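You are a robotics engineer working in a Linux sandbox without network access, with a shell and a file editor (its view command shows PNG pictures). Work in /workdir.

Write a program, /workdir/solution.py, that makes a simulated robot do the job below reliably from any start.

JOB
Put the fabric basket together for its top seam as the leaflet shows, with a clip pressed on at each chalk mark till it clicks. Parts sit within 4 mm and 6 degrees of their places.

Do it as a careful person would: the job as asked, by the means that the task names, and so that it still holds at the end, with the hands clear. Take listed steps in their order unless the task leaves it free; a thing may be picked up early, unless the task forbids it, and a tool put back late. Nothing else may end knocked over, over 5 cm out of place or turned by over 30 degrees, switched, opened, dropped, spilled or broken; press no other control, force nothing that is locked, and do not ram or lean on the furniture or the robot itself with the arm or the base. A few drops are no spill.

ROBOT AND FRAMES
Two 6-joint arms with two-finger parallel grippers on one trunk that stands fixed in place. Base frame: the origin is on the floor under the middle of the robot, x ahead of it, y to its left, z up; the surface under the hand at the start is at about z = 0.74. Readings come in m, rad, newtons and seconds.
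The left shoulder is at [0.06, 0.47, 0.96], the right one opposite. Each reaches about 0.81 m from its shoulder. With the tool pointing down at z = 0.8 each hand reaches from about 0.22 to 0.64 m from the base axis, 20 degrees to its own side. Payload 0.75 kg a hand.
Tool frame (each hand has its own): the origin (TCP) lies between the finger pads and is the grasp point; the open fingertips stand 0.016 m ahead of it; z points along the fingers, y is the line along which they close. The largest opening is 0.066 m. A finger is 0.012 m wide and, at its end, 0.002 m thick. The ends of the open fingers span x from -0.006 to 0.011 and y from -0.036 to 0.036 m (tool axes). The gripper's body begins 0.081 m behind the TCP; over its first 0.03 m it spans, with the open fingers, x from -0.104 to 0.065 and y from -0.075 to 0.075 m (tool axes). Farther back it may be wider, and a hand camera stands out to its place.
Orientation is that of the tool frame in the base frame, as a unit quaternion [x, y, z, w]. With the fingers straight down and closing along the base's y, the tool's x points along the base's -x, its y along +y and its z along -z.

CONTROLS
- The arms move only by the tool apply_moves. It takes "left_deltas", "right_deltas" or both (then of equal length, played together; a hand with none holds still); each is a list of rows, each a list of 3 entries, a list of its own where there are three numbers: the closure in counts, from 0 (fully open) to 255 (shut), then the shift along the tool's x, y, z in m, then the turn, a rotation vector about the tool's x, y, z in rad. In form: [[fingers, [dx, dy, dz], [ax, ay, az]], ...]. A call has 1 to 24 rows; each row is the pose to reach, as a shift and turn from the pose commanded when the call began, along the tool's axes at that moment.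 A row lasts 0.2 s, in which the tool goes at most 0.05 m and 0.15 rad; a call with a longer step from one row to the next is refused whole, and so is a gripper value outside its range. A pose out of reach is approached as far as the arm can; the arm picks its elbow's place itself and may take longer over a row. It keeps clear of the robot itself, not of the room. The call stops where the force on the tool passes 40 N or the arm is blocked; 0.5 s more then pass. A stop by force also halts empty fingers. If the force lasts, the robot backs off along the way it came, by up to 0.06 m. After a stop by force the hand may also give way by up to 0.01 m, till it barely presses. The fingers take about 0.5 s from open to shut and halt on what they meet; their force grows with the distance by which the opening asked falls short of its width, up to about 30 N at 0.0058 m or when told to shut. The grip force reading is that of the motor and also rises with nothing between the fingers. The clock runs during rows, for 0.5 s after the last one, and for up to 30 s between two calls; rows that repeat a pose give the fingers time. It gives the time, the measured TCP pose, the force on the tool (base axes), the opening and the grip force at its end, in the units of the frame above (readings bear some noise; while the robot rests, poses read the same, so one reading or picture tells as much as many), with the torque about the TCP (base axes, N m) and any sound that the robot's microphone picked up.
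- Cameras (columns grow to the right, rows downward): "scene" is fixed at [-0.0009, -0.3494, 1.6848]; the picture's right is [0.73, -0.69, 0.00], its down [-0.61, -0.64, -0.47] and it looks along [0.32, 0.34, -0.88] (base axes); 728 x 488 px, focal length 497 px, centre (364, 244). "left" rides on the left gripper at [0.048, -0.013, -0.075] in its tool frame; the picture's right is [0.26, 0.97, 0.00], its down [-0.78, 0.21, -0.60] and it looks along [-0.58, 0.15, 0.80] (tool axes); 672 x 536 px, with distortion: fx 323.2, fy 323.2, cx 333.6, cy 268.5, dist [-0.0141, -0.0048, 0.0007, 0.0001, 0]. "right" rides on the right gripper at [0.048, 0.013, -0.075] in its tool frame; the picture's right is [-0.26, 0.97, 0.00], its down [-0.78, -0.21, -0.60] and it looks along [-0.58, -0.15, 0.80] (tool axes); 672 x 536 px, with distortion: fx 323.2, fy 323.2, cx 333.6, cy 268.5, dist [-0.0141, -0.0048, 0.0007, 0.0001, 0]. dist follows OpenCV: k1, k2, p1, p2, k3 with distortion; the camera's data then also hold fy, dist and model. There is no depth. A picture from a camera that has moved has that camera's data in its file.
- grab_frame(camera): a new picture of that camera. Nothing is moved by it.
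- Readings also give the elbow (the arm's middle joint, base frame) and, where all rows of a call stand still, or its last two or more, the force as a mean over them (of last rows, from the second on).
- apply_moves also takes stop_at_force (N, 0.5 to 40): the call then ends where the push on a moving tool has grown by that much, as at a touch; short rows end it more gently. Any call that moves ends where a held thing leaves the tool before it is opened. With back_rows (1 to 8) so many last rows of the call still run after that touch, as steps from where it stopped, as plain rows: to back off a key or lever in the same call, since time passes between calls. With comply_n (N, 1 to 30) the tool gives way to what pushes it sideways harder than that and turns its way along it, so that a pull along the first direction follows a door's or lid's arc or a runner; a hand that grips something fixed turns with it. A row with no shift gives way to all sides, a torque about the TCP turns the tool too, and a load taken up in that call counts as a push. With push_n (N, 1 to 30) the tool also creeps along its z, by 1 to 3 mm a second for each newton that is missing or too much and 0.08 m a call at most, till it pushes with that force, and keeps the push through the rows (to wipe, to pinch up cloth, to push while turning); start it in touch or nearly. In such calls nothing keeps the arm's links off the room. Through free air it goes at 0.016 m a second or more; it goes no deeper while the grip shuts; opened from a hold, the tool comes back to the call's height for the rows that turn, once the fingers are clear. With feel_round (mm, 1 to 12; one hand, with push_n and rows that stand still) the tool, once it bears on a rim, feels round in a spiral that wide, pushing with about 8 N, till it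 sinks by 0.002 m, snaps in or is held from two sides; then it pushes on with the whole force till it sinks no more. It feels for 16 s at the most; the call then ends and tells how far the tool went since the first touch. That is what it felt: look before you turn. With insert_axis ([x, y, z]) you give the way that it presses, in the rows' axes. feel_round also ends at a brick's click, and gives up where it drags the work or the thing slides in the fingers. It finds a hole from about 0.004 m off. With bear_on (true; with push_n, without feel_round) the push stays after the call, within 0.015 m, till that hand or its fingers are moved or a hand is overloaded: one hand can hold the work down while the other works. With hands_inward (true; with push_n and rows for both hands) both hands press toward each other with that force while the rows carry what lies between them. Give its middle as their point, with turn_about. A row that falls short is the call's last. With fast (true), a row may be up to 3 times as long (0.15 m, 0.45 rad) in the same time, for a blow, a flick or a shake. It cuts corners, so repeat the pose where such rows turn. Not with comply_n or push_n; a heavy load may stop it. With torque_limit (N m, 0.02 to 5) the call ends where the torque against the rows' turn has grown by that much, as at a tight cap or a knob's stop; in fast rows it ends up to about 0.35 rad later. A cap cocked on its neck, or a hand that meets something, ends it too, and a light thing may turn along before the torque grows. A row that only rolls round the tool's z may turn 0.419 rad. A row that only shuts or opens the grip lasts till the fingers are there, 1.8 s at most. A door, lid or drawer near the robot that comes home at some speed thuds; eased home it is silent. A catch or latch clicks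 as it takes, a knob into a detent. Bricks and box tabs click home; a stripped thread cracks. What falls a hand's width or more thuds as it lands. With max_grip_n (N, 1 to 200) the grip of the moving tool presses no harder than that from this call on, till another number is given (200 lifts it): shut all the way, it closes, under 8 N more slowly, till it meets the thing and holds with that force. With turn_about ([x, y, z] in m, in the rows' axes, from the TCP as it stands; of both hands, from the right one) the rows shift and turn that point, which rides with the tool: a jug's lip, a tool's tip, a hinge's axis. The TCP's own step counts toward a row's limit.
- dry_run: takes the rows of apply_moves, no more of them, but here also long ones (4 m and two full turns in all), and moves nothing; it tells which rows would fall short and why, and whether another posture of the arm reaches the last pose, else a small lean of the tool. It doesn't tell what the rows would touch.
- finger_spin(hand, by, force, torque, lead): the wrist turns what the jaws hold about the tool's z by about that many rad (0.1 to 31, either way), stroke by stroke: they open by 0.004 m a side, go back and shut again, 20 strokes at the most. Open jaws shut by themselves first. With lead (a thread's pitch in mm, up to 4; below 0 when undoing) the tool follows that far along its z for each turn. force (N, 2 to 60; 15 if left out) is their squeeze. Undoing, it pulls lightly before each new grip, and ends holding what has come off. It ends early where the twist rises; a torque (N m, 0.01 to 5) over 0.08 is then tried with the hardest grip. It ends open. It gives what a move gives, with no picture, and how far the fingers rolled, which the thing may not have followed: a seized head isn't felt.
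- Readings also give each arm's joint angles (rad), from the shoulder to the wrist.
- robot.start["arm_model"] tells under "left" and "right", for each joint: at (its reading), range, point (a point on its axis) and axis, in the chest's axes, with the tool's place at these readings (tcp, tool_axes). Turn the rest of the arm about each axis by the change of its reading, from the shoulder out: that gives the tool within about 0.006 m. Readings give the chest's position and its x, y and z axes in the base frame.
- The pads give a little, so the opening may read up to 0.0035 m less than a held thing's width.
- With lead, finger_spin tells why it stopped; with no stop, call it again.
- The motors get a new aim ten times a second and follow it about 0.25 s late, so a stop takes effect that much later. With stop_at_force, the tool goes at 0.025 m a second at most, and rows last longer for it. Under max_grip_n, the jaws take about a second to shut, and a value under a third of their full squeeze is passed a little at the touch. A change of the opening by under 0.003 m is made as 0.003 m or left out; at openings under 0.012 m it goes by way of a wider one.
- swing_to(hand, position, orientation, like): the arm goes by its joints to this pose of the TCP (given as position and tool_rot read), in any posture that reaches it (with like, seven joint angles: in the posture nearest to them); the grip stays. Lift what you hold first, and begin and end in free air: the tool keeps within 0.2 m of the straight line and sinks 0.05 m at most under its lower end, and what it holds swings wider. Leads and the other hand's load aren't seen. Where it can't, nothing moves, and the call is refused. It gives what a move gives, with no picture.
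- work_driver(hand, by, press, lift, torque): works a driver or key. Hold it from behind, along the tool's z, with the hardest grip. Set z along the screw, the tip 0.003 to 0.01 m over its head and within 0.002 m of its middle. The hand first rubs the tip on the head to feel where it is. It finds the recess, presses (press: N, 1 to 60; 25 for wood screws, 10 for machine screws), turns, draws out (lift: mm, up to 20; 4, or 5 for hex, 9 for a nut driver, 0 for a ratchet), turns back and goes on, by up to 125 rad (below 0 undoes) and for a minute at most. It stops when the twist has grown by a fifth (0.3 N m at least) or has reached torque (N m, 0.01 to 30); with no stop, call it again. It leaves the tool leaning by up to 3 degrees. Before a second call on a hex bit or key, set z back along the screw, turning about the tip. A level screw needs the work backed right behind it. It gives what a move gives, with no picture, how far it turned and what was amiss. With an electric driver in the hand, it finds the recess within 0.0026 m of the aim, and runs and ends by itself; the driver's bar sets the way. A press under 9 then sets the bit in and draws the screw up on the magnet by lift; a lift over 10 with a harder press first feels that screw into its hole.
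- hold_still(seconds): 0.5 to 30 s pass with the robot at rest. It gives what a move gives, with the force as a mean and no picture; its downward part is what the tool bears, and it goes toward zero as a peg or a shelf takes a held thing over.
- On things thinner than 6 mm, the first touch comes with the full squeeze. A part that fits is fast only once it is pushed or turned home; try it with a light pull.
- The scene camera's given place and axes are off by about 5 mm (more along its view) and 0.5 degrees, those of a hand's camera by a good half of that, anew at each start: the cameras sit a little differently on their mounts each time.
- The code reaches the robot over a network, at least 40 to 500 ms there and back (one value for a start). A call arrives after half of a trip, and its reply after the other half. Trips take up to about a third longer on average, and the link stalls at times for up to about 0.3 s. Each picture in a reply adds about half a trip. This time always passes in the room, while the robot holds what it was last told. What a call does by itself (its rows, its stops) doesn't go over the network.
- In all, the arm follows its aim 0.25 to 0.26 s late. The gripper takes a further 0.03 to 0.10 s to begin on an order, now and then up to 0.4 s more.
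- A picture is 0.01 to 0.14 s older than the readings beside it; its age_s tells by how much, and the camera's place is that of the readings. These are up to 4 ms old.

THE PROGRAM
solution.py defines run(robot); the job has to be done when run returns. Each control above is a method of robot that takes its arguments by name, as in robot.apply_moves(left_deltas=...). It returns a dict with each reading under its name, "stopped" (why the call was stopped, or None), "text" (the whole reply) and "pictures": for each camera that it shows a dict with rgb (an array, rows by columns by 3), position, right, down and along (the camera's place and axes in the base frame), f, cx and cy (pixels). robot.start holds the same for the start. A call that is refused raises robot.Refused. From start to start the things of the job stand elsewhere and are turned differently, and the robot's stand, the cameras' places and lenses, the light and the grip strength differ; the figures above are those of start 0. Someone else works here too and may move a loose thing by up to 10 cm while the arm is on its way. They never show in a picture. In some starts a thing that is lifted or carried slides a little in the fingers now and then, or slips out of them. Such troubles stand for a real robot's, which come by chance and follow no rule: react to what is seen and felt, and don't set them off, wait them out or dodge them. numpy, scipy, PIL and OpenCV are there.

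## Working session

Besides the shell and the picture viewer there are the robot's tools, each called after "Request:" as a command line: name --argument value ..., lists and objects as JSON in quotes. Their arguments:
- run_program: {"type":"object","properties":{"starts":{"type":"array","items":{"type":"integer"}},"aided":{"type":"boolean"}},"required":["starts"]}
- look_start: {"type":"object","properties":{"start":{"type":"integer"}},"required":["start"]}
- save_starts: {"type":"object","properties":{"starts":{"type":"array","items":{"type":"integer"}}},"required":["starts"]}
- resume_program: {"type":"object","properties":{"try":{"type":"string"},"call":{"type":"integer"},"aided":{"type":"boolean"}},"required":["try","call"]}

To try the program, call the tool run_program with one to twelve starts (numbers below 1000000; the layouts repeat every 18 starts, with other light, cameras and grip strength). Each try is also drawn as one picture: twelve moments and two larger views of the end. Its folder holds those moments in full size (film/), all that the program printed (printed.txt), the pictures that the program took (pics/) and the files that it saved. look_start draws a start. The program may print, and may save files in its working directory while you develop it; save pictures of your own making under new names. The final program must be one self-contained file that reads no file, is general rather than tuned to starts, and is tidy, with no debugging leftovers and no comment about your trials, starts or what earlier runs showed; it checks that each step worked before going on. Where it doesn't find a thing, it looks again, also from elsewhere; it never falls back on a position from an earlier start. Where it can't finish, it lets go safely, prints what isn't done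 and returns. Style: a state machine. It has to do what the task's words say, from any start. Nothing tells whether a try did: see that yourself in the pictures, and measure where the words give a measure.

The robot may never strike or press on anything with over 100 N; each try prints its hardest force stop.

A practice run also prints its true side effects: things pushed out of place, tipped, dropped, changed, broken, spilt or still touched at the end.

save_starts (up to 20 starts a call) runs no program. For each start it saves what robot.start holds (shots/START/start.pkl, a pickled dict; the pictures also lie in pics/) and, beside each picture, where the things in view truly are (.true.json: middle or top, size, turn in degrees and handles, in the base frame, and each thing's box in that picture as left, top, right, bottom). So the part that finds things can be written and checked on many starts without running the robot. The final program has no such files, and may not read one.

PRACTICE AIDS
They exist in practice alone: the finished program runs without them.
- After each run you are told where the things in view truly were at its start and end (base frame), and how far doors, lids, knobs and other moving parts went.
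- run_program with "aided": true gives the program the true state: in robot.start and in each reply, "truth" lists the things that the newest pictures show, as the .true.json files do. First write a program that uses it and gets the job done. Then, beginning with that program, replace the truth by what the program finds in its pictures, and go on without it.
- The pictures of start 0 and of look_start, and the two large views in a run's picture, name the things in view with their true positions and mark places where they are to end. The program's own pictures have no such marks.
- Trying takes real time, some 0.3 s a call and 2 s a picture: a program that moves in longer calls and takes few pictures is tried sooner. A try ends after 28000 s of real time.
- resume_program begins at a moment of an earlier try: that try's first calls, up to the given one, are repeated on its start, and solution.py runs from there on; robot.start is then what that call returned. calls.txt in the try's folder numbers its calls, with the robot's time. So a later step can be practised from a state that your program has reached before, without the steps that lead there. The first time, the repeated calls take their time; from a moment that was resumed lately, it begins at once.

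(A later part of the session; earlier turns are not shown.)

```bash
cd /workdir && cat src/c_models.py src/d_hand.py src/f_clips.py
```

```text
# ---------------------------------------------------------------- the parts (mm, origin under the middle)

TABLE, BOARD, RAIL, MAT, RIM = 0.74, 0.748, 0.753, 0.748, 0.1
MARKS = (-63, -21, 21, 63)
CLIP_RAILS, SLOTS = (-108, -48), (12, 66, 116)


def add_shell(m):
    m.block((-94, -69, 0), (94, 69, 4), 'red', outline='')
    for s in (-1, 1):
        m.block((-92, s * 70, 0.4), (92, s * 67, 100), 'red', 1.4, 'x', 5)
        m.block((s * 95, -67, 0.4), (s * 92, 67, 100), 'red', 1.4, 'y', 5)
        for x in MARKS:
            m.block((x - 1.35, s * 70.4, 72), (x + 1.35, s * 66.6, 100.4), 'chalk', spacing=3)
        for t in (-1, 1):
            m.edge((s * 88.7, t * 63.7, 6), (s * 88.7, t * 63.7, 94), (s, 0, 0), (0, t, 0), 6.3, 'red')
    return m


def mouth_model():
    """The inner edge of the shell's rim, and the chalk marks on it."""
    m = Model()
    for yaw, along, out in ((0, 87, 68.5), (180, 87, 68.5), (90, 62, 93.5), (270, 62, 93.5)):
        wall = flat(0, 0, 98.6, rad(yaw))
        m.block((-along - 5, out - 1.5, -1.4), (along + 5, out + 1.5, 1.4), 'rim', outline='', place=wall)
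        m.edge(wall((-along, out, 0)), wall((along, out, 0)), wall.R @ [0, -0.1, 1], wall.R @ [0, -0.1, -1], 1.4, 'rim', 3)
    for x, s in product(MARKS, (-1, 1)):
        m.block((x - 1.35, s * 70.4, 97), (x + 1.35, s * 66.6, 100.4), 'chalk', outline='y', spacing=1.3)
    return m.done()


def add_lining(m, z=0, ribs='xyz'):
    m.block((-87, -62, z), (87, 62, z + 3), 'cloth', outline='')
    for s in (-1, 1):
        m.block((-87, s * 63.5, z), (87, s * 61, z + 96), 'cloth', 1.1, 'x', 9)
        m.block((s * 88.5, -62, z), (s * 86, 62, z + 96), 'cloth', 1.1, 'y', 9)
        for t in (-1, 1):
            m.block((s * 86.5, t * 63.5, z + 5), (s * 78.5, t * 66.5, z + 94), 'cloth', 1, ribs)
            m.block((s * 88.5, t * 61.5, z + 5), (s * 91.5, t * 53.5, z + 94), 'cloth', 1, ribs)
    return m


def add_pad(m):
    m.block((-83.5, -58.5, 0), (83.5, 58.5, 4), 'red', 1.5, 'xy', 3)
    return m.block((-13, -2, 4), (13, 2, 34), 'tab', 1, spacing=2)


def basket_model(padded):
    m = add_lining(add_shell(Model()), 4, 'xy')
    for s in (-1, 1):
        m.block((-92, s * 67, 4), (92, s * 63.5, 94), 'gap', outline='')
        m.block((s * 92, -67, 4), (s * 88.5, 67, 94), 'gap', outline='')
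    if padded:
        m.block((-83.5, -58.5, 7), (83.5, 58.5, 11), 'red', outline='')
    return m.done()


def rack_model():
    m = Model(8).block((-142.5, -142.5, 0), (142.5, 142.5, 7.9), 'wood', outline='')
    m.block((-140.3, -140.3, 7.9), (140.3, 140.3, 8), 'felt', outline='xy', margin=3)
    for x in CLIP_RAILS:
        m.block((x - 4.2, -119.5, 8), (x + 4.2, 119.5, 32), 'wood', 0.6, 'xyz', 1.5)
    for x in SLOTS:
        for s in (-1, 1):
            m.block((x + s * 1.7, -140, 8), (x + s * 9, 140, 30), 'wood', 0.6, 'y', 2)
    return m.done()


def card_model(length, height):
    return Model(2.5).block((-length / 2, -1, 0), (length / 2, 1, height), 'card', 0.2, margin=0.5).done()


def handle_model():
    m = Model(2.5)
    for s in (-1, 1):
        m.block((s * 32, -1, 0), (s * 52, 1, 52), 'strap', 0.2, 'z', 0.5)
        for t in (-1, 1):
            m.edge((s * 33, t * 0.8, 0.2), (s * 51, t * 0.8, 0.2), (0, t, 0), (0, 0, -1), 0.2, 'strap')
    for a in rad(np.arange(-85, 90, 10)):
        m.block((-4.6, -1, 32), (4.6, 1, 52), 'strap', 0.2, 'x', 1.5, 3.5, Pose([0, 0, 52], ry(a)))
    return m.done()


def clip_model(L=7, H=33, hw=6, lo=8, li=5.5, lz=19, sz=21, nz=24.5):
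    m = Model(1.5).block((-L, -hw, lz), (L, hw, H), 'green', 0.1).block((-L, -lo + 1, lz), (L, lo - 1, (sz + nz) / 2), 'green', 0.1, 'z')
    for s in (-1, 1):
        m.block((-L, s * li, 3), (L, s * lo, sz), 'green', 0.1, 'xz')
        m.block((-L, s * (li + 1.2), 0), (L, s * lo, 3), 'green', 0.1)
    return m.done()


SHELL, LINING, PAD = add_shell(Model()).done(), add_lining(Model()).done(), add_pad(Model()).done()
MOUTH, LINED, BASKET = mouth_model(), basket_model(False), basket_model(True)
RACK, CLIP, HANDLE = rack_model(), clip_model(), handle_model()
LONG_CARD, SHORT_CARD = card_model(154, 92), card_model(104, 58)


def obstacle(*blocks):
    m = Model().block(*blocks[0], 'solid', outline='z', spacing=1000)
    for low, high in blocks[1:]:
        m.block(low, high, 'solid', outline='')
    return m.done()


WALLS = [((-95, s * 61, 0), (95, s * 71, 100)) for s in (-1, 1)] + [((s * 86, -70, 0), (s * 95, 70, 100)) for s in (-1, 1)]
BASKET_BULK = obstacle(((-95, -70, 0), (95, 70, 11)), ((-15, -4, 0), (15, 4, 42)), *WALLS)
HANDLE_BULK = obstacle(((-52, -3, 0), (52, 3, 82)), ((-38, -3, 0), (38, 3, 104)))
CLIP_BULK, SPOT_BULK = obstacle(((-7, -8, 0), (7, 8, 33))), obstacle(((-14, -14, 0), (14, 14, 43)))
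SHELL_BULK, MAT_BULK = obstacle(*WALLS), obstacle(((-260, -180, 0), (260, 180, 110)))
HAND_BULK = obstacle(((-106, -76, -230), (66, 76, 16)))
SIDE_WALL = obstacle(((-600, -700, 0), (600, -432, 800)))
BASE_PLATE = obstacle(((-400, -700, 0), (190, 700, 95)))
STREWN_BULK = obstacle(((-200, -190, 0), (0, 230, 46)))


def rim_pattern(points):
    """For places (mm) on the rim's level: masks of the shell, the open gap, the lining, the marks and the rim's borders."""
    x, y = np.abs(points[..., 0]), np.abs(points[..., 1])
    out = np.hypot(np.maximum(x - 88.7, 0), np.maximum(y - 63.7, 0)) + np.minimum(np.maximum(x - 88.7, y - 63.7), 0) - 3.3
    into = 4.5 - np.hypot(np.maximum(x - 84, 0), np.maximum(y - 59, 0))
    ribs = (np.abs(x - 82.5) < 4) & (np.abs(y - 65) < 1.5) | (np.abs(x - 90) < 1.5) & (np.abs(y - 57.5) < 4)
    shell, chalk = np.abs(out - 1.5) < 1.5, np.abs(np.abs(x - 42) - 21) < 1.35
    borders = [b & (side * (x - y - 25) > 0) for b in (np.abs(out - 4) < 1, np.abs(into - 3.5) < 1) for side in (-1, 1)]
    return [shell & ~chalk, (out < 0) & (into < 0) & ~ribs, (np.abs(into - 1.25) < 1.25) | ribs, shell & chalk] + borders


def match_rim(shot, basket, spot, others, half=36, reach=12):
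    """Shifts the basket till the pattern of its rim around a spot explains the picture's colours best.

    half is in mm, reach in quarters of a mm. The share of the fit is that of the colours' variance.
    """
    cells = np.arange(-4 * half, 4 * half + 1) / 4
    grid = np.stack(np.meshgrid(cells, cells, [0]), -1)[:, :, 0] + 1000 * spot
    at = shot.project(basket(grid / 1000))
    seen = cv2.erode(shot.sample(shot.uncovered(others), at), np.ones((2 * reach + 1,) * 2)) > 0.99
    masks = [(m & seen).astype(np.float32)[reach:-reach, reach:-reach] for m in rim_pattern(grid)]
    n = np.array([m.sum() + 1e-3 for m in masks])[:, None, None]
    r, g, _ = cv2.split(shot.sample(shot.rgb, at))
    explained = total = 0
    for image in (np.maximum(r, g), np.maximum(r - g, 0)):
        sums = np.array([cv2.matchTemplate(image, m, cv2.TM_CCORR) for m in masks])
        mean = sums.sum(0) ** 2 / n.sum()
        explained += (sums ** 2 / n).sum(0) - mean
        total += cv2.matchTemplate(image ** 2, sum(masks), cv2.TM_CCORR) - mean
    shifts = lattice(reach / 4000, 0.00025, (0, 1, 0), (1, 0, 0))
    shares = (explained / (total + 1)).ravel()
    best = (shares - 4000 * (shifts ** 2).sum(1)).argmax()
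    return Fit(basket * Pose(shifts[best]), shares[best], int(n[:3].min() / 16))


# ---------------------------------------------------------------- the hand as its camera sees it

def camera_mount(side):
    s = 1 if side == 'right' else -1
    u, _, v = np.linalg.svd(np.array([[-0.2565 * s, 0.9665, 0.001], [-0.7763, -0.206 * s, -0.5957],
                                      [-0.5759, -0.153 * s, 0.803]]).T)
    return Pose([0.0483, 0.0127 * s, -0.0748], u @ v)


# A finger in mm of the tool frame, y counted outward from its pad: hulls, then three straight edges.
FINGER_HULLS = (
    [(9, 0, 14), (-2, 0, 14), (9, 1.5, 14), (-2, 1.5, 14), (14.5, 12, -14), (14, 1, -14), (-22, 4, -48), (-22, 20, -48),
     (14, 2, -48), (14, 24, -48)],
    [(x, y, z) for x, z, low, high in ((14.5, -16, 1, 12), (22, -42, 4, 24), (27.5, -48, 5, 27), (28, -54, 5, 27),
                                       (20, -64, 3, 27), (-24, -64, 3, 27)) for y in (low, high)],
    [(x, y, z) for x, z in ((19, -58), (19, -70), (-30, -58), (-30, -70)) for y in (-2, 34)])
FINGER_EDGES = (((6.5, 0, 13.6), (0.5, -0.15, 13.3), 5), ((-3.4, 0.4, 9), (-16.3, 3.8, -30), 20),
                ((9.6, 1.1, 10), (14, 10.3, -11), 20))


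def hide_fingers(shot, tool, gap, margin=5):
    mask = np.zeros((shot.h, shot.w), np.uint8)
    for s in (-1, 1):
        for hull in FINGER_HULLS:
            at = shot.project(tool(np.array(hull) * [1, s, 1] / 1000 + [0, s * gap / 2, 0]))
            cv2.fillConvexPoly(mask, cv2.convexHull(np.round(at).astype(np.int32)), 1)
    mask = cv2.dilate(mask, cv2.getStructuringElement(cv2.MORPH_ELLIPSE, (2 * margin + 1,) * 2))
    mask[:2] = mask[-2:] = mask[:, :2] = mask[:, -2:] = 1
    shot.free = (1 - mask).astype(np.float32)


def white_balance(picture, side):
    """The gains that give the open fingers their usual grey."""
    shot = Shot(picture, camera_mount(side))
    hide_fingers(shot, Pose(), 0.066, 0)
    grey = np.median(shot.rgb[cv2.erode(1 - shot.free, np.ones((15, 15))) > 0.5], 0) + 1
    return np.clip(np.array([1.06, 1, 0.97]) * grey[1] / grey, 0.85, 1.15) ** 0.8


def find_mount(picture, side, gap):
    """Where the camera sits on the hand, from the edges of the open fingers. Gives pose and share."""
    shot, nominal = Shot(picture), camera_mount(side)
    P, T, inner = [], [], []
    for s in (-1, 1):
        for a, b, n in FINGER_EDGES:
            line = np.linspace(a, b, n) * [1, s, 1] / 1000 + [0, s * gap / 2, 0]
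            P.append(line)
            T.append(np.tile(line[-1] - line[0], (n, 1)))
            inner.append(np.tile([0.002, s * (gap / 2 + 0.003), -0.005], (n, 1)))
    P, T, inner = np.vstack(P), np.vstack(T), np.vstack(inner)
    spread = np.array([0.002, 0.002, 0.003, 0.007, 0.007, 0.007])
    x = np.zeros(6)

    def seen(x, points=P):
        shot.camera = Pose(nominal.p + x[:3], turn(x[3:]) @ nominal.R)
        return shot.project(points)

    for reach in (22, 14, 8, 4, 2):
        at = seen(x)
        normal = unit((seen(x, P + 0.01 * T) - at)[:, ::-1] * [1, -1])
        normal *= np.sign(((at - seen(x, inner)) * normal).sum(1))[:, None]
        offset, clear = find_edges(shot, at, normal, [('light', -1)] * len(P), reach)
        goal = at + offset[:, None] * normal
        for width in np.geomspace(reach, max(0.2 * reach, 0.7), 5):
            miss = ((goal - seen(x)) * normal).sum(1)
            J = np.stack([((seen(x + 1e-6 * e) - seen(x)) * normal).sum(1) / 1e-6 for e in np.eye(6)], 1)
            weight = ramp(clear, 0.05, 0.3) / (1 + (miss / width) ** 2) / (1 + width) ** 2
            x = x + np.linalg.solve(J.T @ (J * weight[:, None]) + np.diag(spread ** -2),
                                    J.T @ (weight * miss) - x / spread ** 2)
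    seen(x)
    return shot.camera, np.mean((np.abs(miss) < 1.5) & (clear > 0.1))


@lru_cache
def hand_points(gap):
    """Points on the hand's surface (tool frame), and the room that each of them needs."""
    sections = np.array([(16, -3, 9, 0, 2), (-14, -11, 15, 0, 12), (-48, -22, 28, 3, 27), (-78, -22, 22, 0, 32)])
    points = []
    for z in (16, 12, 8, 3, -3, -10, -20, -30, -40, -50, -64):
        _, x0, x1, y0, y1 = (np.interp(-z, -sections[:, 0], column) for column in sections.T)
        points += [(x, s * (500 * gap + y), z) for x in np.linspace(x0, x1, 4) for y in (y0, y1) for s in (-1, 1)]
    for low, high in (((-22, -76, -102), (22, 76, -78)), ((40, -28, -92), (66, 28, -68)),
                      ((-106, -30, -140), (-48, 30, -88)), ((-32, -34, -215), (32, 34, -102))):
        box = np.stack(np.meshgrid(*(np.linspace(a, b, int((b - a) / 16) + 2) for a, b in zip(low, high))), -1).reshape(-1, 3)
        points += list(box[((box == low) | (box == high)).any(1)])
    points = np.array(points) / 1000
    return points, np.interp(-points[:, 2], (-0.016, 0.08), (0.0005, 0.006))


def clearance(pose, gap, obstacles, carried=np.zeros((0, 3))):
    """How much room (m) the hand has to spare at a pose, with the points that it carries."""
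    points, need = hand_points(gap)
    points, need = pose(np.vstack([points, carried])), np.r_[need, np.zeros(len(carried))]
    room = points[:, 2] - TABLE
    for model, place in obstacles:
        local = place.inv()(points)
        near = (np.abs(local - model.bounds.mean(0)) < np.ptp(model.bounds, axis=0) / 2 + 0.03).all(1)
        if near.any():
            room[near] = np.minimum(room[near], -model.depth_in(local[near]))
    return min(0.024, (room - need).min())


# ---------------------------------------------------------------- clips

CLIP_MIDDLE = np.array([0, 0, 0.018])
ATTITUDES = {'upright': Pose(), 'on its side': Pose([-0.018, 0, 0.007], ry(rad(90))),
             'on a leg': Pose([0, 0.018, 0.0113], rx(rad(99))), 'on its head': Pose([0, 0, 0.033], rx(np.pi))}

# How a clip is put down on its way to being upright, and the lean of the next grip; the best first.
STAGES = (('upright', 0), ('on its side', 45), ('on a leg', 48), ('on its side', 90), ('on its head', 135), ('on a leg', 98))


def green_spots(shot):
    """The places of green blobs that have about the size of a clip."""
    _, _, stats, middles = cv2.connectedComponentsWithStats((shot.colour('green') > 0.6).astype(np.uint8))
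    spots = shot.on_level(middles[1:], TABLE + 0.021)
    area = stats[1:, 4] * (1000 * np.linalg.norm(spots - shot.camera.p, axis=1) / shot.f[0]) ** 2
    return spots[(area > 70) & (area < 2500)]


class Clip:
    """A loose clip: its attitude, and the level frame that it rests on."""

    def __init__(self, attitude, base, share=1.0):
        self.attitude, self.base, self.share = attitude, base, share

    @property
    def pose(self):
        return self.base * ATTITUDES[self.attitude]

    @property
    def middle(self):
        return self.pose(CLIP_MIDDLE)


def floor_misfit(points, levels, rack):
    """For places and the levels that a clip would rest on there: 0 where the rack allows that, else 1."""
    x, y, _ = rack.inv()(points).T
    out = np.maximum(np.abs(x), np.abs(y)) - 0.1425
    astride = (np.abs(x[:, None] - np.array(CLIP_RAILS) / 1000).min(1) < 0.005) & (np.abs(y) < 0.125)
    return 1.0 - np.select([levels == TABLE, levels == BOARD], [out > -0.003, out < 0.006], astride)


def match_clip(shots, spot, rack, others, reach=0.016):
    """The clip near a spot, from its silhouettes in some pictures."""
    point = np.r_[spot[:2], TABLE + 0.02]
    kinds = [(name, yaw) for name in ATTITUDES for yaw in rad(np.arange(0, 360 if 'its side' in name or 'leg' in name else 180, 15))]
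    levels = np.repeat([TABLE, BOARD, RAIL], len(lattice(reach, 0.001)))
    shifts = np.tile(lattice(reach, 0.001), (3, 1)) + (levels - BOARD)[:, None] * UP
    poses = [Clip(name, flat(*point[:2], BOARD, yaw)).pose for name, yaw in kinds]
    patches = [Patch(shot, point, 1.2, others) for shot in shots]
    scores = sum(patch.scores(CLIP, poses, shifts, 1) for patch in patches)
    scores -= 25 * len(shots) * floor_misfit(point + shifts, levels, rack)
    found = []
    for i in np.argsort(-scores.max(1))[:6]:
        base = flat(*point[:2], BOARD, kinds[i][1]).shifted(shifts[scores[i].argmax()])
        each = [refine_clip(shot, Clip(kinds[i][0], base), others, 0.0025, 9) for shot in shots]
        each[-1].share = np.mean([clip.share for clip in each])
        yaw = np.mean([wrap(clip.base.yaw - base.yaw) for clip in each]) + base.yaw
        found.append(Clip(kinds[i][0], flat(*each[-1].base.p, yaw), each[-1].share))
    log('      match', [(c.attitude, round(np.degrees(c.base.yaw)), round(c.base.p[2] * 1000 - 740), round(float(c.share), 2)) for c in found])  #D
    return max(found, key=lambda clip: clip.share)


def refine_clip(shot, clip, others, reach, swing):
    """A clip's place and turn from one picture, within reach (m) and swing (degrees) of what is known."""
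    patch = Patch(shot, clip.middle, 2, others)
    poses = [Clip(clip.attitude, clip.base * flat(0, 0, 0, a)).pose for a in rad(np.arange(-swing, swing + 1, 3))]
    pose, _ = best_match([patch], CLIP, poses, lattice(reach, 0.0005))
    return Clip(clip.attitude, pose * ATTITUDES[clip.attitude].inv(), patch.overlap(CLIP, pose))


def held_clip(shot, tool, held):
    """Where a clip sits between the pads, in whose plane it may have slid or turned since it was gripped."""
    guess = tool * held
    middle, angles = guess(CLIP_MIDDLE), np.r_[-32:-7:4, 0, 8:33:4]
    shifts = lattice(0.009, 0.00075, tool.R[:, 0], tool.R[:, 2])
    patch = Patch(shot, middle, 2)
    pose, _ = best_match([patch], CLIP, [guess.turned(turn(rad(a) * tool.R[:, 1]), middle) for a in angles], shifts,
                         bonus=-6000 * np.linalg.norm(shifts, axis=1) - 1.5 * np.abs(angles)[:, None])
    fit = fit_outline(shot, CLIP, pose, (0.0005, 0.0005, 0.0002, 0.01, 0.003, 0.005), (3,), pivot=CLIP_MIDDLE)
    fit.share = patch.overlap(CLIP, fit.pose)
    return fit


FINGERTIP = np.array([0.003, 0, 0.016])


def clip_grip(closing, lean):
    """A tool pose in a clip's frame. closing 0 or 180: across its legs; lean 0: from over its head (degrees)."""
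    R = rz(rad(closing)) @ ry(rad(lean)) @ DOWN
    if closing % 180:
        aim = [0, 0, 0.025] + 0.002 * R[:, 2]
    else:
        aim = [0, 0, 0.0255] if abs(lean) <= 20 else [0, 0, 0.014] + 0.002 * R[:, 2]
    return Pose(aim - R @ FINGERTIP, R)


CLIP_GRIPS = [clip_grip(closing, lean) for closing in (0, 180, 90, 270)
              for lean in (range(-115, 116, 5) if closing % 180 else range(-180, 180, 5))]


def slope(tool):
    """How far (degrees) the fingers are from pointing straight down."""
    return 180 - np.degrees(tool.tilt)
```

```bash
cd /workdir && sed -n 280,305p src/g_job.py; cat dev/l.sh; cat dev/t54.py; cat dev/t48.py; ls runs | tail -15; python3 dev/t54.py '031*' | tail -90
```

```text
        arm, insert, shell = self.left, self.scene.inserts[0], self.place['shell']
        self.park(self.right)
        arm.fingers(OPEN)
        pose = upright(self.locate(arm, insert.part, 0.24)[1])

        def merit(option):
            start, end = pose * option[0], shell * option[1] * option[0]
            room = arm.leeway(start, start.shifted(0, 0, 0.06), end, end.shifted(0, 0, 0.125))
            return min(room, 0.2) - 0.003 * slope(start) + abs(option[0].p[1]) - 10 * (room < 0)

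        hold, self.target = max(((h, f) for h in insert.grips for f in FLIPS), key=merit)
        self.pick_up(arm, insert.part, pose, hold, 0.0025 if insert.part is LINING_PART else 0.004)
        return 'put_insert'

    def lowest(self, tool, heights):
        """The first of some heights at which the fingers, shut or ajar, stay clear of the basket's walls."""
        walls = [(SHELL_BULK, self.place['shell'])]
        return next((z for z in heights if all(clearance(tool(z), gap, walls) > 0.003 for gap in (0.003, AJAR))), heights[-1])

    def over_shell(self, height, corner=np.zeros(3), inset=0.0, lean=0.0):
        """The tool pose for the held insert; a corner of it may be set in from the walls, with the rest leaning up from it."""
        sx, sy, _ = np.sign(corner)
        part = Pose(corner + [-sx * inset, -sy * inset, height], turn([-0.14 * sy * lean, 0.1 * sx * lean, 0])) * Pose(-corner)
        return self.place['shell'] * self.target * part * self.left.held.inv()

    def see_mouth(self, shot):
#!/bin/bash
# l.sh RUN A B [grep -v pattern]
awk -v a=$2 -v b=$3 '{n=substr($1,2)+0} n>=a && n<=b' /workdir/runs/$1/log.txt | grep -v "${4:-stroke}" | sed 's/  */ /g; s/\[ /[/g' | cut -c1-${W:-150}
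import re,sys,glob
def nums(s): return [float(x) for x in re.findall(r'-?\d+\.\d*',s)]
for R in sorted(sum((glob.glob('/workdir/runs/'+a) for a in sys.argv[1:]),[])):
    L=open(R+'/log.txt').read().splitlines(); k=0; out=None; last=''
    for l in L:
        if 'STATE check_sheet' in l or 'STATE recover' in l:
            if out: print(R[-11:].split('/')[-1].replace('start',''),'LLSSHH'[min(k,5)],out,'ok' if 'check' in l else 'FAIL')
            out=None; k+='check' in l
        if 'STATE lower_sheet' in l: out=l.split()[0]+f' m{nums(last)[1]:.1f} '
        if out is None:
            if 'miss' in l: last=l
            continue
        v=nums(l)
        if 'sink' in l and 'SETB' not in l: out+=f'|{v[0]:.1f} {v[1]:.1f} {v[2]:.1f} r{v[5]:.0f} F{v[8]:.0f} '
        if ' miss [' in l: out+=f'|m {v[0]:.1f} {v[1]:.1f} '
        if 'gap' in l and 'SETB' not in l: out+=f'|g{v[2]:.1f} '
        if 'in hand' in l: out+=f'|h{v[0]:.2f} {v[5]:.1f} '
exec(open('/workdir/dev/lib.py').read())
run,a,b=sys.argv[1],int(sys.argv[2]),int(sys.argv[3])
M=pickle.load(open(f'runs/{run}/moves.pkl','rb'))
for n,side,aims,q,F,grip,want in M:
    if a<=n<=b:
        T=pose_at(side,q); W=pose_at(side,want)
        print(n,side,len(aims)-1,'q',q,'tcp',T.p*1000,'z',T.R[:,2],'x',T.R[:,0],'lag',(T.p-W.p)*1000,'F',F, 'minz',min(pose_at(side,x).p[2] for x in aims).round(3))
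030_start4
030_start6
030_start9
031_start36
031_start37
031_start38
031_start39
031_start41
031_start42
031_start45
031_start48
031_start49
031_start50
031_start51
031_start52
031_36 L [139] m-0.4 |0.2 0.1 -0.5 r3 F3 |1.1 0.2 0.4 r2 F3 |g0.5 |h0.97 0.0 |m 0.1 0.5 |1.1 0.0 0.1 r-1 F2  ok
031_36 L [170] m-0.0 |0.1 -0.1 -0.4 r-6 F4 |0.2 0.1 0.4 r-2 F4 |g-0.2 |h1.00 -0.1 |m -0.2 0.4 |0.4 -0.7 -0.5 r-0 F4  ok
031_36 S [199] m-0.1 |0.3 -0.2 -0.1 r1 F3 |0.8 -1.2 0.0 r2 F3 |g-0.0 |h0.79 -0.0 |m 0.2 1.0 |0.5 0.8 -0.2 r2 F3  ok
031_36 S [224] m0.1 |0.6 0.9 0.3 r8 F4 |1.1 -1.4 0.7 r-2 F6 |g-0.5 |h1.00 -0.2 |m 0.3 0.5 |0.4 1.6 0.2 r-4 F4  ok
031_36 H [252] m-0.3 |0.2 0.8 0.3 r-5 F3 |0.6 -0.3 1.5 r-2 F3 |g-0.0 |h0.84 0.2 |m 0.5 0.4 |-0.2 1.0 0.3 r1 F3  ok
031_36 H [280] m0.2 |-0.2 0.3 0.6 r-1 F3 |0.1 -0.7 0.6 r0 F3 |g0.0 |h0.84 0.1 |m 0.3 -0.2 |0.2 0.2 0.4 r-4 F6  ok
031_37 L [122] m-0.3 |-0.8 0.5 -1.6 r-3 F3 |0.1 0.2 -0.4 r-2 F3 |g0.8 |h1.00 0.0 |m -0.2 0.9 |-0.6 0.1 -1.2 r1 F2  ok
031_37 L [161] m0.1 |-0.6 0.8 0.1 r5 F2 |-0.8 -0.0 -0.7 r-2 F4 |g-0.8 |h1.00 -0.1 |m -0.1 -0.4 |0.5 -0.2 -0.6 r-0 F3  ok
031_37 S [190] m0.2 |1.0 -0.1 -0.5 r5 F2 |-0.1 -1.4 -0.0 r1 F2 |g0.0 |h0.88 0.2 |m 0.2 -0.1 |-0.4 -0.7 0.3 r5 F1  ok
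031_37 S [223] m-0.1 |-0.3 0.9 1.0 r-0 F3 |-0.0 -1.4 0.9 r-4 F3 |g0.0 |h0.96 -0.1 |m 0.3 0.1 |-0.8 -0.1 1.1 r2 F2  ok
031_37 H [264] m1.4 |0.2 0.2 0.2 r1 F3 |-0.2 -1.7 -4.4 r4 F2 |g0.0 |h0.78 0.3 |m 1.3 -0.8  FAIL
031_37 H [288] m0.4 |-0.8 1.2 -1.1 r0 F2 |-0.1 -1.4 1.4 r4 F2 |g0.2 |h0.79 0.3 |m 0.4 0.1 |-1.4 -0.6 -0.1 r4 F3  ok
031_37 H [319] m0.2 |-1.2 -0.5 -1.0 r-0 F2 |1.1 3.6 6.2 r17 F14  FAIL
031_37 H [338] m0.1 |-0.1 0.9 0.5 r-1 F2 |0.1 0.1 -0.4 r-0 F2 |g0.0 |h0.75 0.2 |m 0.0 0.4 |-0.3 0.9 1.2 r-1 F2  ok
031_38 L [115] m0.3 |0.3 0.2 0.4 r0 F2 |0.8 0.5 0.6 r3 F3 |g0.2 |h1.00 -0.0 |m -0.3 1.0 |0.4 0.2 0.6 r2 F2  ok
031_38 L [145] m0.0 |-0.4 0.3 0.2 r1 F3 |0.6 0.7 0.8 r2 F3 |g-0.2 |h0.97 -0.1 |m 0.2 0.5 |0.3 0.5 1.4 r2 F3  ok
031_38 S [174] m-0.4 |0.8 -0.6 0.1 r2 F2 |0.4 -1.4 0.9 r0 F2 |g0.5 |h0.88 0.1 |m 0.3 0.8 |-0.3 0.7 0.3 r6 F2  ok
031_38 S [202] m0.4 |0.1 0.1 0.1 r6 F2 |0.0 -1.7 1.0 r-2 F3 |g0.0 |h1.00 -0.2 |m 0.1 -0.1 |0.3 1.0 0.4 r-1 F2  ok
031_38 H [233] m-0.5 |0.2 0.2 1.1 r3 F2 |-0.3 0.4 0.4 r7 F3 |g0.2 |h0.73 1.0 |m -1.9 0.1 |-0.1 2.1 0.7 r4 F3  ok
031_38 H [261] m0.1 |-0.5 0.7 0.1 r-3 F3 |0.3 -0.8 1.8 r5 F4 |g0.5 |h0.87 0.0 |m 0.3 0.5 |-0.3 1.2 0.3 r-1 F4  ok
031_39 L [126] m0.4 |0.4 -0.0 -0.2 r-0 F3 |0.8 0.9 0.2 r5 F2 |g0.0 |h1.00 0.2 |m 0.5 0.6 |-0.0 1.0 0.4 r7 F2  ok
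031_39 L [165] m0.2 |0.8 1.4 3.4 r-5 F12  FAIL
031_39 L [177] m-0.4 |-0.6 1.2 -0.7 r7 F3 |-0.2 0.8 -0.4 r-0 F4 |g-0.5 |h0.97 -0.2 |m -0.5 0.2 |-0.6 0.6 0.4 r6 F3  ok
031_39 S [204] m0.5 |-0.2 -0.5 -0.6 r-2 F3 |-0.1 -1.1 0.8 r0 F4 |g0.2 |h0.83 0.3 |m 0.3 0.4 |0.1 0.8 -0.8 r5 F3  ok
031_39 S [232] m-0.5 |0.7 0.4 0.4 r-4 F3 |1.4 -0.6 0.3 r5 F4 |g-0.5 |h1.00 -0.1 |m 0.2 0.6 |0.6 1.8 -0.1 r0 F3  ok
031_39 H [262] m-0.1 |-0.1 -0.5 -0.8 r-1 F3 |0.2 -0.7 -0.9 r3 F3 |g0.2 |h0.75 -0.3 |m -1.3 1.3 |0.1 1.4 -0.3 r4 F4  ok
031_39 H [289] m0.1 |1.1 5.4 3.6 r-0 F13  FAIL
031_39 H [301] m-0.1 |0.7 0.6 0.7 r6 F3 |7.6 -2.0 13.3 r-11 F27  FAIL
031_39 H [317] m-0.1 |1.6 3.2 4.1 r5 F12  FAIL
031_39 H [332] m-0.1 |0.3 0.8 1.0 r4 F6 |6.9 -1.8 14.0 r-10 F28  FAIL
031_39 H [353] m-0.1 |1.0 1.8 4.1 r2 F12  FAIL
031_39 H [369] m-0.0 |0.7 2.4 2.5 r1 F10  FAIL
031_39 H [380] m-0.6 |2.1 0.7 2.9 r1 F12  FAIL
031_39 H [392] m-0.1 |0.1 0.1 2.3 r4 F9 |6.8 -3.1 15.3 r-12 F31  FAIL
031_39 H [407] m-0.1 |1.4 1.3 2.9 r-3 F11  FAIL
031_41 L [124] m-0.4 |-0.3 0.5 -1.0 r-1 F2 |0.3 0.7 0.0 r-3 F3 |g0.5 |h0.93 -0.1 |m 0.1 1.5 |-0.4 0.8 -0.6 r-0 F3  ok
031_41 L [155] m-0.2 |0.6 0.4 -0.4 r-0 F2 |0.1 0.8 0.0 r-0 F3 |g-2.2 |h1.00 0.1 |m -1.4 0.4 |-0.5 -0.1 -0.4 r3 F2  ok
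031_41 S [180] m0.5 |0.0 0.3 0.6 r-0 F3 |1.2 -0.4 1.6 r3 F4 |g-0.2 |h0.88 0.0 |m -0.3 0.8 |1.0 1.3 0.1 r6 F2  ok
031_41 S [211] m0.3 |0.5 1.4 0.7 r7 F4 |0.5 -0.8 1.0 r-2 F3 |g-0.2 |h0.73 -0.1 |m -0.5 0.5 |-0.6 0.9 0.3 r1 F3  ok
031_41 H [238] m0.1 |0.3 0.3 -0.3 r3 F2 |0.3 -0.8 0.1 r4 F4 |g0.0 |h0.91 11.9  FAIL
031_41 H [256] m-0.4 |0.2 -0.0 0.8 r6 F3 |2.5 -0.0 11.0 r-2 F18  FAIL
031_41 H [271] m0.1 |1.1 3.9 5.1 r5 F10  FAIL
031_41 H [286] m-0.4 |0.7 0.7 0.5 r2 F3 |2.8 -1.3 12.3 r-7 F19  FAIL
031_41 H [302] m0.1 |-0.0 0.1 -1.0 r4 F3 |3.2 -3.0 12.7 r-4 F17  FAIL
031_41 H [318] m-0.1 |1.4 1.9 5.2 r1 F9  FAIL
031_41 H [331] m-0.3 |0.4 -0.1 4.8 r-6 F8  FAIL
031_41 H [343] m-0.5 |0.5 1.9 3.1 r4 F9  FAIL
031_41 H [352] m0.3 |0.6 0.5 3.1 r-5 F7  FAIL
031_42 L [130] m0.5 |-0.1 0.4 0.5 r-1 F2 |0.6 1.0 0.1 r0 F2 |g1.5 |h0.82 -0.1 |m -0.6 2.6 |0.3 0.7 0.3 r-4 F3  ok
031_42 L [159] m0.3 |0.5 1.3 0.1 r6 F2 |0.5 1.1 -0.6 r1 F1 |g0.0 |h1.00 0.3 |m -0.9 0.5 |0.3 0.8 1.1 r5 F3  ok
031_42 S [193] m-0.0 |0.4 0.6 0.8 r-2 F4 |0.5 -0.6 2.3 r2 F3 |g0.5 |h0.88 0.2 |m -0.0 1.0 |-0.3 1.6 0.5 r0 F3  ok
031_42 S [223] m0.1 |0.3 0.8 0.7 r10 F3 |-0.2 -0.1 0.7 r3 F4 |g-0.5 |h0.84 0.1 |m -1.5 -0.2 |-0.5 1.1 0.5 r4 F3  ok
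031_42 H [251] m-0.4 |0.8 0.6 -1.1 r1 F2 |1.4 3.7 2.8 r7 F8  FAIL
031_42 H [268] m0.2 |-0.6 0.0 0.0 r3 F2 |-0.0 -0.2 1.7 r5 F3 |g0.2 |h0.64 0.6 |m -1.3 0.9 |0.4 1.2 1.6 r3 F4  ok
031_42 H [298] m-0.4 |0.1 0.2 -0.9 r1 F3 |0.9 2.2 2.2 r10 F10  FAIL
031_42 H [311] m-0.2 |-0.3 -0.1 0.3 r1 F4 |-0.4 -0.4 0.2 r6 F4 |g0.2 |h0.74 0.1 |m -0.7 0.2 |0.3 0.5 0.6 r0 F4  ok
031_45 L [121] m-0.3 |-0.2 1.0 -0.3 r1 F3 |-0.3 0.8 0.5 r0 F3 |g0.2 |h0.95 0.1 |m -1.0 1.2 |-0.3 0.6 0.0 r-0 F4  ok
031_45 L [151] m-0.2 |-0.2 0.4 -0.7 r5 F2 |-0.0 -0.4 0.6 r2 F3 |g-0.2 |h1.00 -0.0 |m -0.7 -0.5 |-0.2 -0.4 -0.2 r-0 F3  ok
031_45 S [178] m0.4 |-0.2 0.2 1.5 r1 F2 |-0.1 -0.7 1.7 r-0 F3 |g0.2 |h0.80 0.3 |m 0.2 0.1 |-0.5 2.0 1.9 r5 F3  ok
031_45 S [208] m-0.3 |-0.2 0.7 0.6 r1 F4 |-0.5 -1.4 1.8 r-4 F4 |g0.2 |h0.96 -0.1 |m -0.2 -0.2 |0.1 1.3 1.5 r-4 F3  ok
031_45 H [241] m-0.1 |0.3 0.4 -0.4 r0 F3 |-0.0 -0.4 0.2 r6 F3 |g-0.0 |h0.72 -0.2 |m -0.2 0.3 |0.2 1.2 -0.4 r4 F3  ok
031_45 H [266] m0.5 |-0.3 0.9 0.3 r-2 F3 |0.6 -0.1 0.5 r2 F4 |g-0.5 |h0.85 0.1 |m 0.5 -0.2 |-0.1 1.2 -0.0 r-5 F3  ok
```

```bash
cd /workdir && W=140 dev/l.sh 031_start39 266 335; ls runs/031_start39 | head -20; ls runs/031_start39/*.jpg runs/031_start39/*.png 2>/dev/null | awk -F/ '{print $3}' | tr '\n' ' ' | cut -c1-3500
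```

```text
[266] sink [0.25 -0.72 -0.95] [-5.52 -4.35 2.72] [2.2 -0.3 2.9]
[267] gap 0.82 109 [0.25 0.25 0. ]
[267] in hand 0.75 33 [1.24 -0.49 0.35] rot [-0.24 -0.28 0.04]
[267] miss [-1.29 1.33 20.62]
[268] sink [0.08 1.35 -0.29] [3.88 -2.34 4.16] [2. -0.3 3.6]
[271] STATE check_sheet t=528
[273] basket 0.79 136 [-1.36 -1.09 -0.02] rot [-0.09 -0.04 0.16]
[273] check 0.81 79 [-0.06 -0.33 2.19] rot [-1.31 -0.31 -0.04]
[273] TRUE basket shell [0.453, -0.467, 0.79] -1.0 0 [0.74, 0.84]
[273] TRUE long stiffener [0.451, -0.532, 0.79] 179.0 1 [0.744, 0.836]
[273] TRUE short stiffener [0.362, -0.464, 0.773] -91.0 0 [0.744, 0.802]
[273] TRUE basket handle [0.417, -0.138, 0.8] -90.0 0 [0.748, 0.852]
[273] TRUE long stiffener [0.455, -0.402, 0.79] -1.0 0 [0.744, 0.836]
[273] TRUE short stiffener [0.543, -0.469, 0.773] -91.0 0 [0.744, 0.802]
[273] TRUE basket handle [0.542, -0.47, 0.854] -92.0 0 [0.802, 0.906]
[273] STATE take_sheet t=532
[275] rack 0.95 217 [-0.57 1.06 -0.36] rot [0.1 0.14 -0.21]
[275] sheet 0.78 99 [-0.25 -0.25 1.21] rot [-0.02 0.05 0.19]
[280] grasp [16. 0. 98.44] rot [180. -0. 0.] [0.17 0.44 -0.08] rot [0.04 -0.15 -0.27] 0.0011
[281] lifted [-2.1 -0.77 -4.93] [0.7 1.1 -5.3]
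[281] STATE put_sheet t=549
[283] basket 0.91 186 [0.98 -0.53 0.04] rot [0.02 0.15 0.01]
[283] in hand 0.95 53 [1.2 -0.45 0.42] rot [-0.18 -0.43 0.15]
[287] in hand 0.86 24 [-11.33 -0.11 5.89] rot [0.03 12.05 0.18]
[287] gap 0.79 161 [0.25 -0. 0. ]
[289] gap 0.79 127 [-0.5 0.25 0. ]
[289] miss [2.52 0.14 -3.67]
[289] STATE lower_sheet t=563
[290] sink [1.14 5.44 3.62] [6.99 -5.38 -0.48] [0.9 2.5 13.3]
[290] SETBACK in lower_sheet: it does not go in
[290] STATE recover t=565
[291] STATE put_sheet t=567
[293] basket 0.99 151 [0.29 0.35 0.08] rot [-0.03 0. -0.03]
[293] in hand 0.93 25 [-2.98 0.01 0.32] rot [0.04 0.65 0.1 ]
[298] in hand 0.81 22 [-0.58 0.03 0.26] rot [0.03 0.12 0.09]
[298] gap 0.79 232 [-0.75 -0. 0. ]
[301] gap 0.81 125 [0. 0. 0.]
[301] miss [2.48 -0.13 -3.22]
[301] STATE lower_sheet t=582
[302] sink [0.65 0.55 0.68] [3.14 4.08 6.07] [-0.1 -0.8 2.9]
[305] sink [7.62 -1.96 13.33] [4.88 -37.22 -11.11] [-1.2 -3.2 26.8]
[305] SETBACK in lower_sheet: it does not go in
[305] STATE recover t=592
[306] STATE put_sheet t=594
[308] basket 0.95 143 [0.35 1.64 -0.02] rot [-0.19 0.21 -0.4 ]
[308] in hand 0.89 24 [1.13 -0.11 0.27] rot [-0.01 -0.28 0.13]
[312] in hand 0.81 22 [-0.19 -0.04 0.12] rot [0.02 0.03 0.07]
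[312] gap 0.80 232 [-0.5 -0. 0. ]
[317] gap 0.80 128 [0. -0.25 0. ]
[317] miss [2.95 -0.15 -2.52]
[317] STATE lower_sheet t=611
[318] sink [1.61 3.16 4.07] [2.86 -10.81 4.6 ] [-0.5 1.7 11.8]
[318] SETBACK in lower_sheet: it does not go in
[318] STATE recover t=613
[319] STATE find_basket t=614
[322] locate shell 0 0.75 156 [448.58 -464.76 740.02] yaw -1.7 lean [-0.1 0.27]
[322] STATE put_sheet t=621
[324] basket 0.92 143 [-0.7 0.09 0.06] rot [-0.06 0.04 -0.06]
[324] in hand 0.93 25 [-1.21 -0.13 0.19] rot [-0.05 0.26 0.06]
[329] in hand 0.85 22 [-0.37 0.03 0.14] rot [0.03 0.07 0.06]
[329] gap 0.79 232 [-0.25 -0.25 0. ]
[332] gap 0.80 123 [0. 0. 0.]
[332] miss [1.82 -0.14 -3.14]
[332] STATE lower_sheet t=639
[333] sink [0.32 0.79 1.01] [5.36 1.93 4.34] [-0.6 -0.2 5.5]
c0000_survey.ck
c0018_take_insert.ck
c0028_put_insert.ck
c0035_lower_lining.ck
c0042_check_insert.ck
c0044_take_insert.ck
c0055_put_insert.ck
c0061_lower_pad.ck
c0067_check_insert.ck
c0074_recover.ck
c0075_check_insert.ck
c0077_choose_bench.ck
c0080_take_basket.ck
c0089_put_basket.ck
c0104_take_sheet.ck
c0113_put_sheet.ck
c0126_lower_sheet.ck
c0136_check_sheet.ck
c0137_take_sheet.ck
c0146_put_sheet.ck
d0003_rack.jpg d0005_rack.jpg d0007_rack.jpg d0009_rack.jpg d0012_shell.jpg d0014_shell.jpg d0016_shell.jpg d0018_shell.jpg d0020_lining.jpg d0023_before.jpg d0031_basket.jpg d0031_held.jpg d0035_basket.jpg d0035_held.jpg d0044_check.jpg d0044_shell.jpg d0046_pad.jpg d0048_pad.jpg d0051_before.jpg d0058_held.jpg d0061_basket.jpg d0069_check.jpg d0069_shell.jpg d0077_check.jpg d0077_shell.jpg d0080_spots.jpg d0082_shell.jpg d0085_before.jpg d0093_held.jpg d0099_shell.jpg d0101_shell.jpg d0104_shell.jpg d0107_sheet.jpg d0116_basket.jpg d0116_held.jpg d0121_held.jpg d0121_over.jpg d0126_over.jpg d0130_held.jpg d0130_over.jpg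 d0137_after.jpg d0139_sheet.jpg d0149_basket.jpg d0149_held.jpg d0153_held.jpg d0153_over.jpg d0158_over.jpg d0163_over.jpg d0165_over.jpg d0169_basket.jpg d0169_held.jpg d0174_held.jpg d0174_over.jpg d0177_over.jpg d0181_held.jpg d0181_over.jpg d0188_after.jpg d0190_sheet.jpg d0198_basket.jpg d0198_held.jpg d0202_held.jpg d0202_over.jpg d0204_over.jpg d0208_held.jpg d0208_over.jpg d0215_after.jpg d0218_sheet.jpg d0225_basket.jpg d0225_held.jpg d0227_held.jpg d0227_over.jpg d0232_over.jpg d0236_held.jpg d0236_over.jpg d0243_after.jpg d0246_sheet.jpg d0255_basket.jpg d0255_held.jpg d0260_held.jpg d0260_over.jpg d0262_over.jpg d0267_held.jpg d0267_over.jpg d0273_basket.jpg d0273_check.jpg d0275_sheet.jpg d0283_basket.jpg d0283_held.jpg d0287_held.jpg d0287_over.jpg d0289_over.jpg d0293_basket.jpg d0293_held.jpg d0298_held.jpg d0298_over.jpg d0301_over.jpg d0308_basket.jpg d0308_held.jpg d0312_held.jpg d0312_over.jpg d0317_over.jpg d0322_shell.jpg d0324_basket.jpg d0324_held.jpg d0329_held.jpg d0329_over.jpg d0332_over.jpg d0339_basket.jpg d0339_held.jpg d0344_held.jpg d0344_over.jpg d0349_over.jpg d0353_over.jpg d0357_basket.jpg d0357_held.jpg d0362_held.jpg d0362_over.jpg d0367_over.jpg d0369_over.jpg d0374_shell.jpg d0376_basket.jpg d0376_held.jpg d0378_held.jpg d0378_over.jpg d0380_over.jpg d0384_basket.jpg d0384_held.jpg d0389_held.jpg d0389_over.jpg d0392_over.jpg d0399_basket.jpg d0399_held.jpg d0404_held.jpg d0404_over.jpg d0407_over.jpg film.png 
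```

```bash
cd /workdir && W=140 dev/l.sh 031_start41 216 290; cat dev/mont.py
```

```text
[216] sink [-0.55 0.89 0.27] [0.21 0.39 0.71] [-0.3 -1.1 2.8]
[221] STATE check_sheet t=409
[222] TRUE basket shell [0.431, -0.467, 0.79] -180.0 0 [0.74, 0.84]
[222] TRUE long stiffener [0.431, -0.532, 0.79] 0.0 1 [0.744, 0.836]
[222] TRUE short stiffener [0.341, -0.466, 0.773] -90.0 0 [0.744, 0.802]
[222] TRUE basket handle [0.518, -0.138, 0.8] -90.0 0 [0.748, 0.852]
[222] TRUE long stiffener [0.43, -0.401, 0.79] 0.0 0 [0.744, 0.836]
[222] TRUE short stiffener [0.521, -0.466, 0.773] -90.0 0 [0.744, 0.802]
[222] TRUE basket handle [0.518, -0.282, 0.8] -90.0 0 [0.748, 0.852]
[222] STATE take_sheet t=409
[225] rack 0.94 196 [0.48 0.59 0.83] rot [0.2 0.39 -0.04]
[225] sheet 0.79 100 [0.59 0.07 1.14] rot [-0.54 -0. 0.06]
[229] grasp [16. 0. 98.44] rot [180. -0. 0.] [0.17 0.94 -1.61] rot [-0.23 0.06 -0.11] 0.0012
[230] lifted [-0.78 0.41 -4.37] [1.7 1.9 -4. ]
[230] STATE put_sheet t=427
[232] basket 0.85 239 [-0.02 1.65 -0.25] rot [-0.12 -0.28 -0.23]
[232] in hand 1.00 64 [-0.2 -0.54 0.19] rot [-0.32 0.04 0.03]
[234] in hand 1.00 66 [0.07 -0.14 0.26] rot [-0.12 -0.09 0.08]
[234] gap 0.81 216 [0.25 0.25 0. ]
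[238] gap 0.81 121 [-0. 0.25 0. ]
[238] miss [3.5 0.13 -2.77]
[238] STATE lower_sheet t=439
[239] sink [0.28 0.26 -0.33] [-3.15 4.84 2.62] [0.7 -0.7 2.4]
[242] sink [0.29 -0.78 0.12] [-3.23 -0.41 3.9 ] [1. -0.2 3.9]
[243] gap 0.82 109 [0.25 0. -0. ]
[243] in hand 0.91 20 [-11.11 0.12 2.26] rot [0.12 11.89 0.18]
[243] SETBACK in lower_sheet: the handle has missed its gap
[243] STATE recover t=449
[245] STATE put_sheet t=452
[247] basket 0.86 164 [-0.14 -0.48 0.16] rot [-0.03 0.01 0. ]
[247] in hand 0.90 26 [-0.03 -0.04 0.02] rot [0.05 -0.04 0.12]
[252] in hand 0.90 26 [0.03 -0.09 0.13] rot [0.01 -0.04 0.11]
[252] gap 0.79 231 [-0.25 0.5 0. ]
[256] gap 0.83 131 [-0.5 -0.25 0. ]
[256] miss [2.61 -0.39 -3.84]
[256] STATE lower_sheet t=469
[257] sink [0.18 -0.01 0.75] [-0.74 3.6 5.71] [2.1 -1.1 2.9]
[260] sink [2.54 -0.03 10.99] [5.69 -26.66 -1.82] [2.3 -1.5 17.6]
[260] SETBACK in lower_sheet: it does not go in
[260] STATE recover t=479
[261] STATE put_sheet t=480
[263] basket 0.88 167 [0.74 0.35 -0.2 ] rot [-0.03 -0.08 -0.24]
[263] in hand 0.90 26 [0.4 -0.04 0.1 ] rot [0.02 -0.13 0.1 ]
[268] in hand 0.90 26 [0.02 -0.11 0.12] rot [-0.02 -0.03 0.08]
[268] gap 0.80 231 [0.25 0.25 0. ]
[271] gap 0.83 134 [0. -0.25 0. ]
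[271] miss [2.88 0.06 -3.32]
[271] STATE lower_sheet t=494
[272] sink [1.12 3.93 5.11] [-4.13 -12.29 4.76] [1.4 0.5 9.9]
[272] SETBACK in lower_sheet: it does not go in
[272] STATE recover t=496
[273] STATE find_basket t=498
[275] locate shell 0 0.96 189 [433.26 -460.05 739.87] yaw 0.5 lean [0.22 0.13]
[275] STATE put_sheet t=501
[277] basket 0.92 173 [0.06 -0.7 -0.22] rot [0.12 -0.16 0.23]
[277] in hand 0.89 24 [-2.04 -0.02 0.13] rot [-0. 0.45 0.03]
[282] in hand 0.89 24 [-0.34 -0.05 0.17] rot [-0.03 0.06 0.05]
[282] gap 0.80 231 [-0. 0.5 0. ]
[286] gap 0.84 123 [0. -0.25 0. ]
[286] miss [2.73 -0.39 -1.85]
[286] STATE lower_sheet t=520
[287] sink [0.66 0.66 0.52] [0.56 2.85 2.14] [0.8 0.2 2.6]
[290] sink [2.77 -1.32 12.33] [5.53 -26.02 -6.54] [1.1 -2.1 19.4]
[290] SETBACK in lower_sheet: it does not go in
[290] STATE recover t=530
import cv2,sys,numpy as np
def mont(fs,out,cols=2,scale=1.0,rot=True,label=True,crop=None):
    ims=[]
    for f in fs:
        i=cv2.imread(f) if isinstance(f,str) else f
        if crop: i=i[crop[1]:crop[3],crop[0]:crop[2]]
        if rot and not (isinstance(f,str) and 'scene' in f): i=cv2.rotate(i,cv2.ROTATE_180)
        i=cv2.resize(i,None,fx=scale,fy=scale,interpolation=cv2.INTER_CUBIC if scale>1 else cv2.INTER_AREA)
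        if label and isinstance(f,str): cv2.putText(i,f.split('/')[-1][:-4],(5,18),0,0.55,(0,255,255),2)
        ims.append(i)
    H=max(i.shape[0] for i in ims);W=max(i.shape[1] for i in ims)
    rows=(len(ims)+cols-1)//cols
    M=np.zeros((H*rows,W*cols,3),np.uint8)
    for k,i in enumerate(ims): M[k//cols*H:k//cols*H+i.shape[0],k%cols*W:k%cols*W+i.shape[1]]=i
    cv2.imwrite(out,M)
if __name__=='__main__':
    import argparse
    a=argparse.ArgumentParser();a.add_argument('fs',nargs='+');a.add_argument('-c',type=int,default=2);a.add_argument('-s',type=float,default=1);a.add_argument('-o',default='v/a.png');a.add_argument('-n',action='store_true');a.add_argument('--crop',default=None)
    a=a.parse_args();mont(a.fs,a.o,a.c,a.s,not a.n,crop=[int(x) for x in a.crop.split(',')] if a.crop else None)
```

```bash
cd /workdir && R=runs/031_start39; S=runs/031_start41; python3 dev/mont.py -c 3 -s 0.7 $R/d0283_held.jpg $R/d0287_held.jpg $R/d0293_held.jpg $S/d0234_held.jpg $S/d0243_held.jpg $S/d0247_held.jpg
```

```text
(no output)
```

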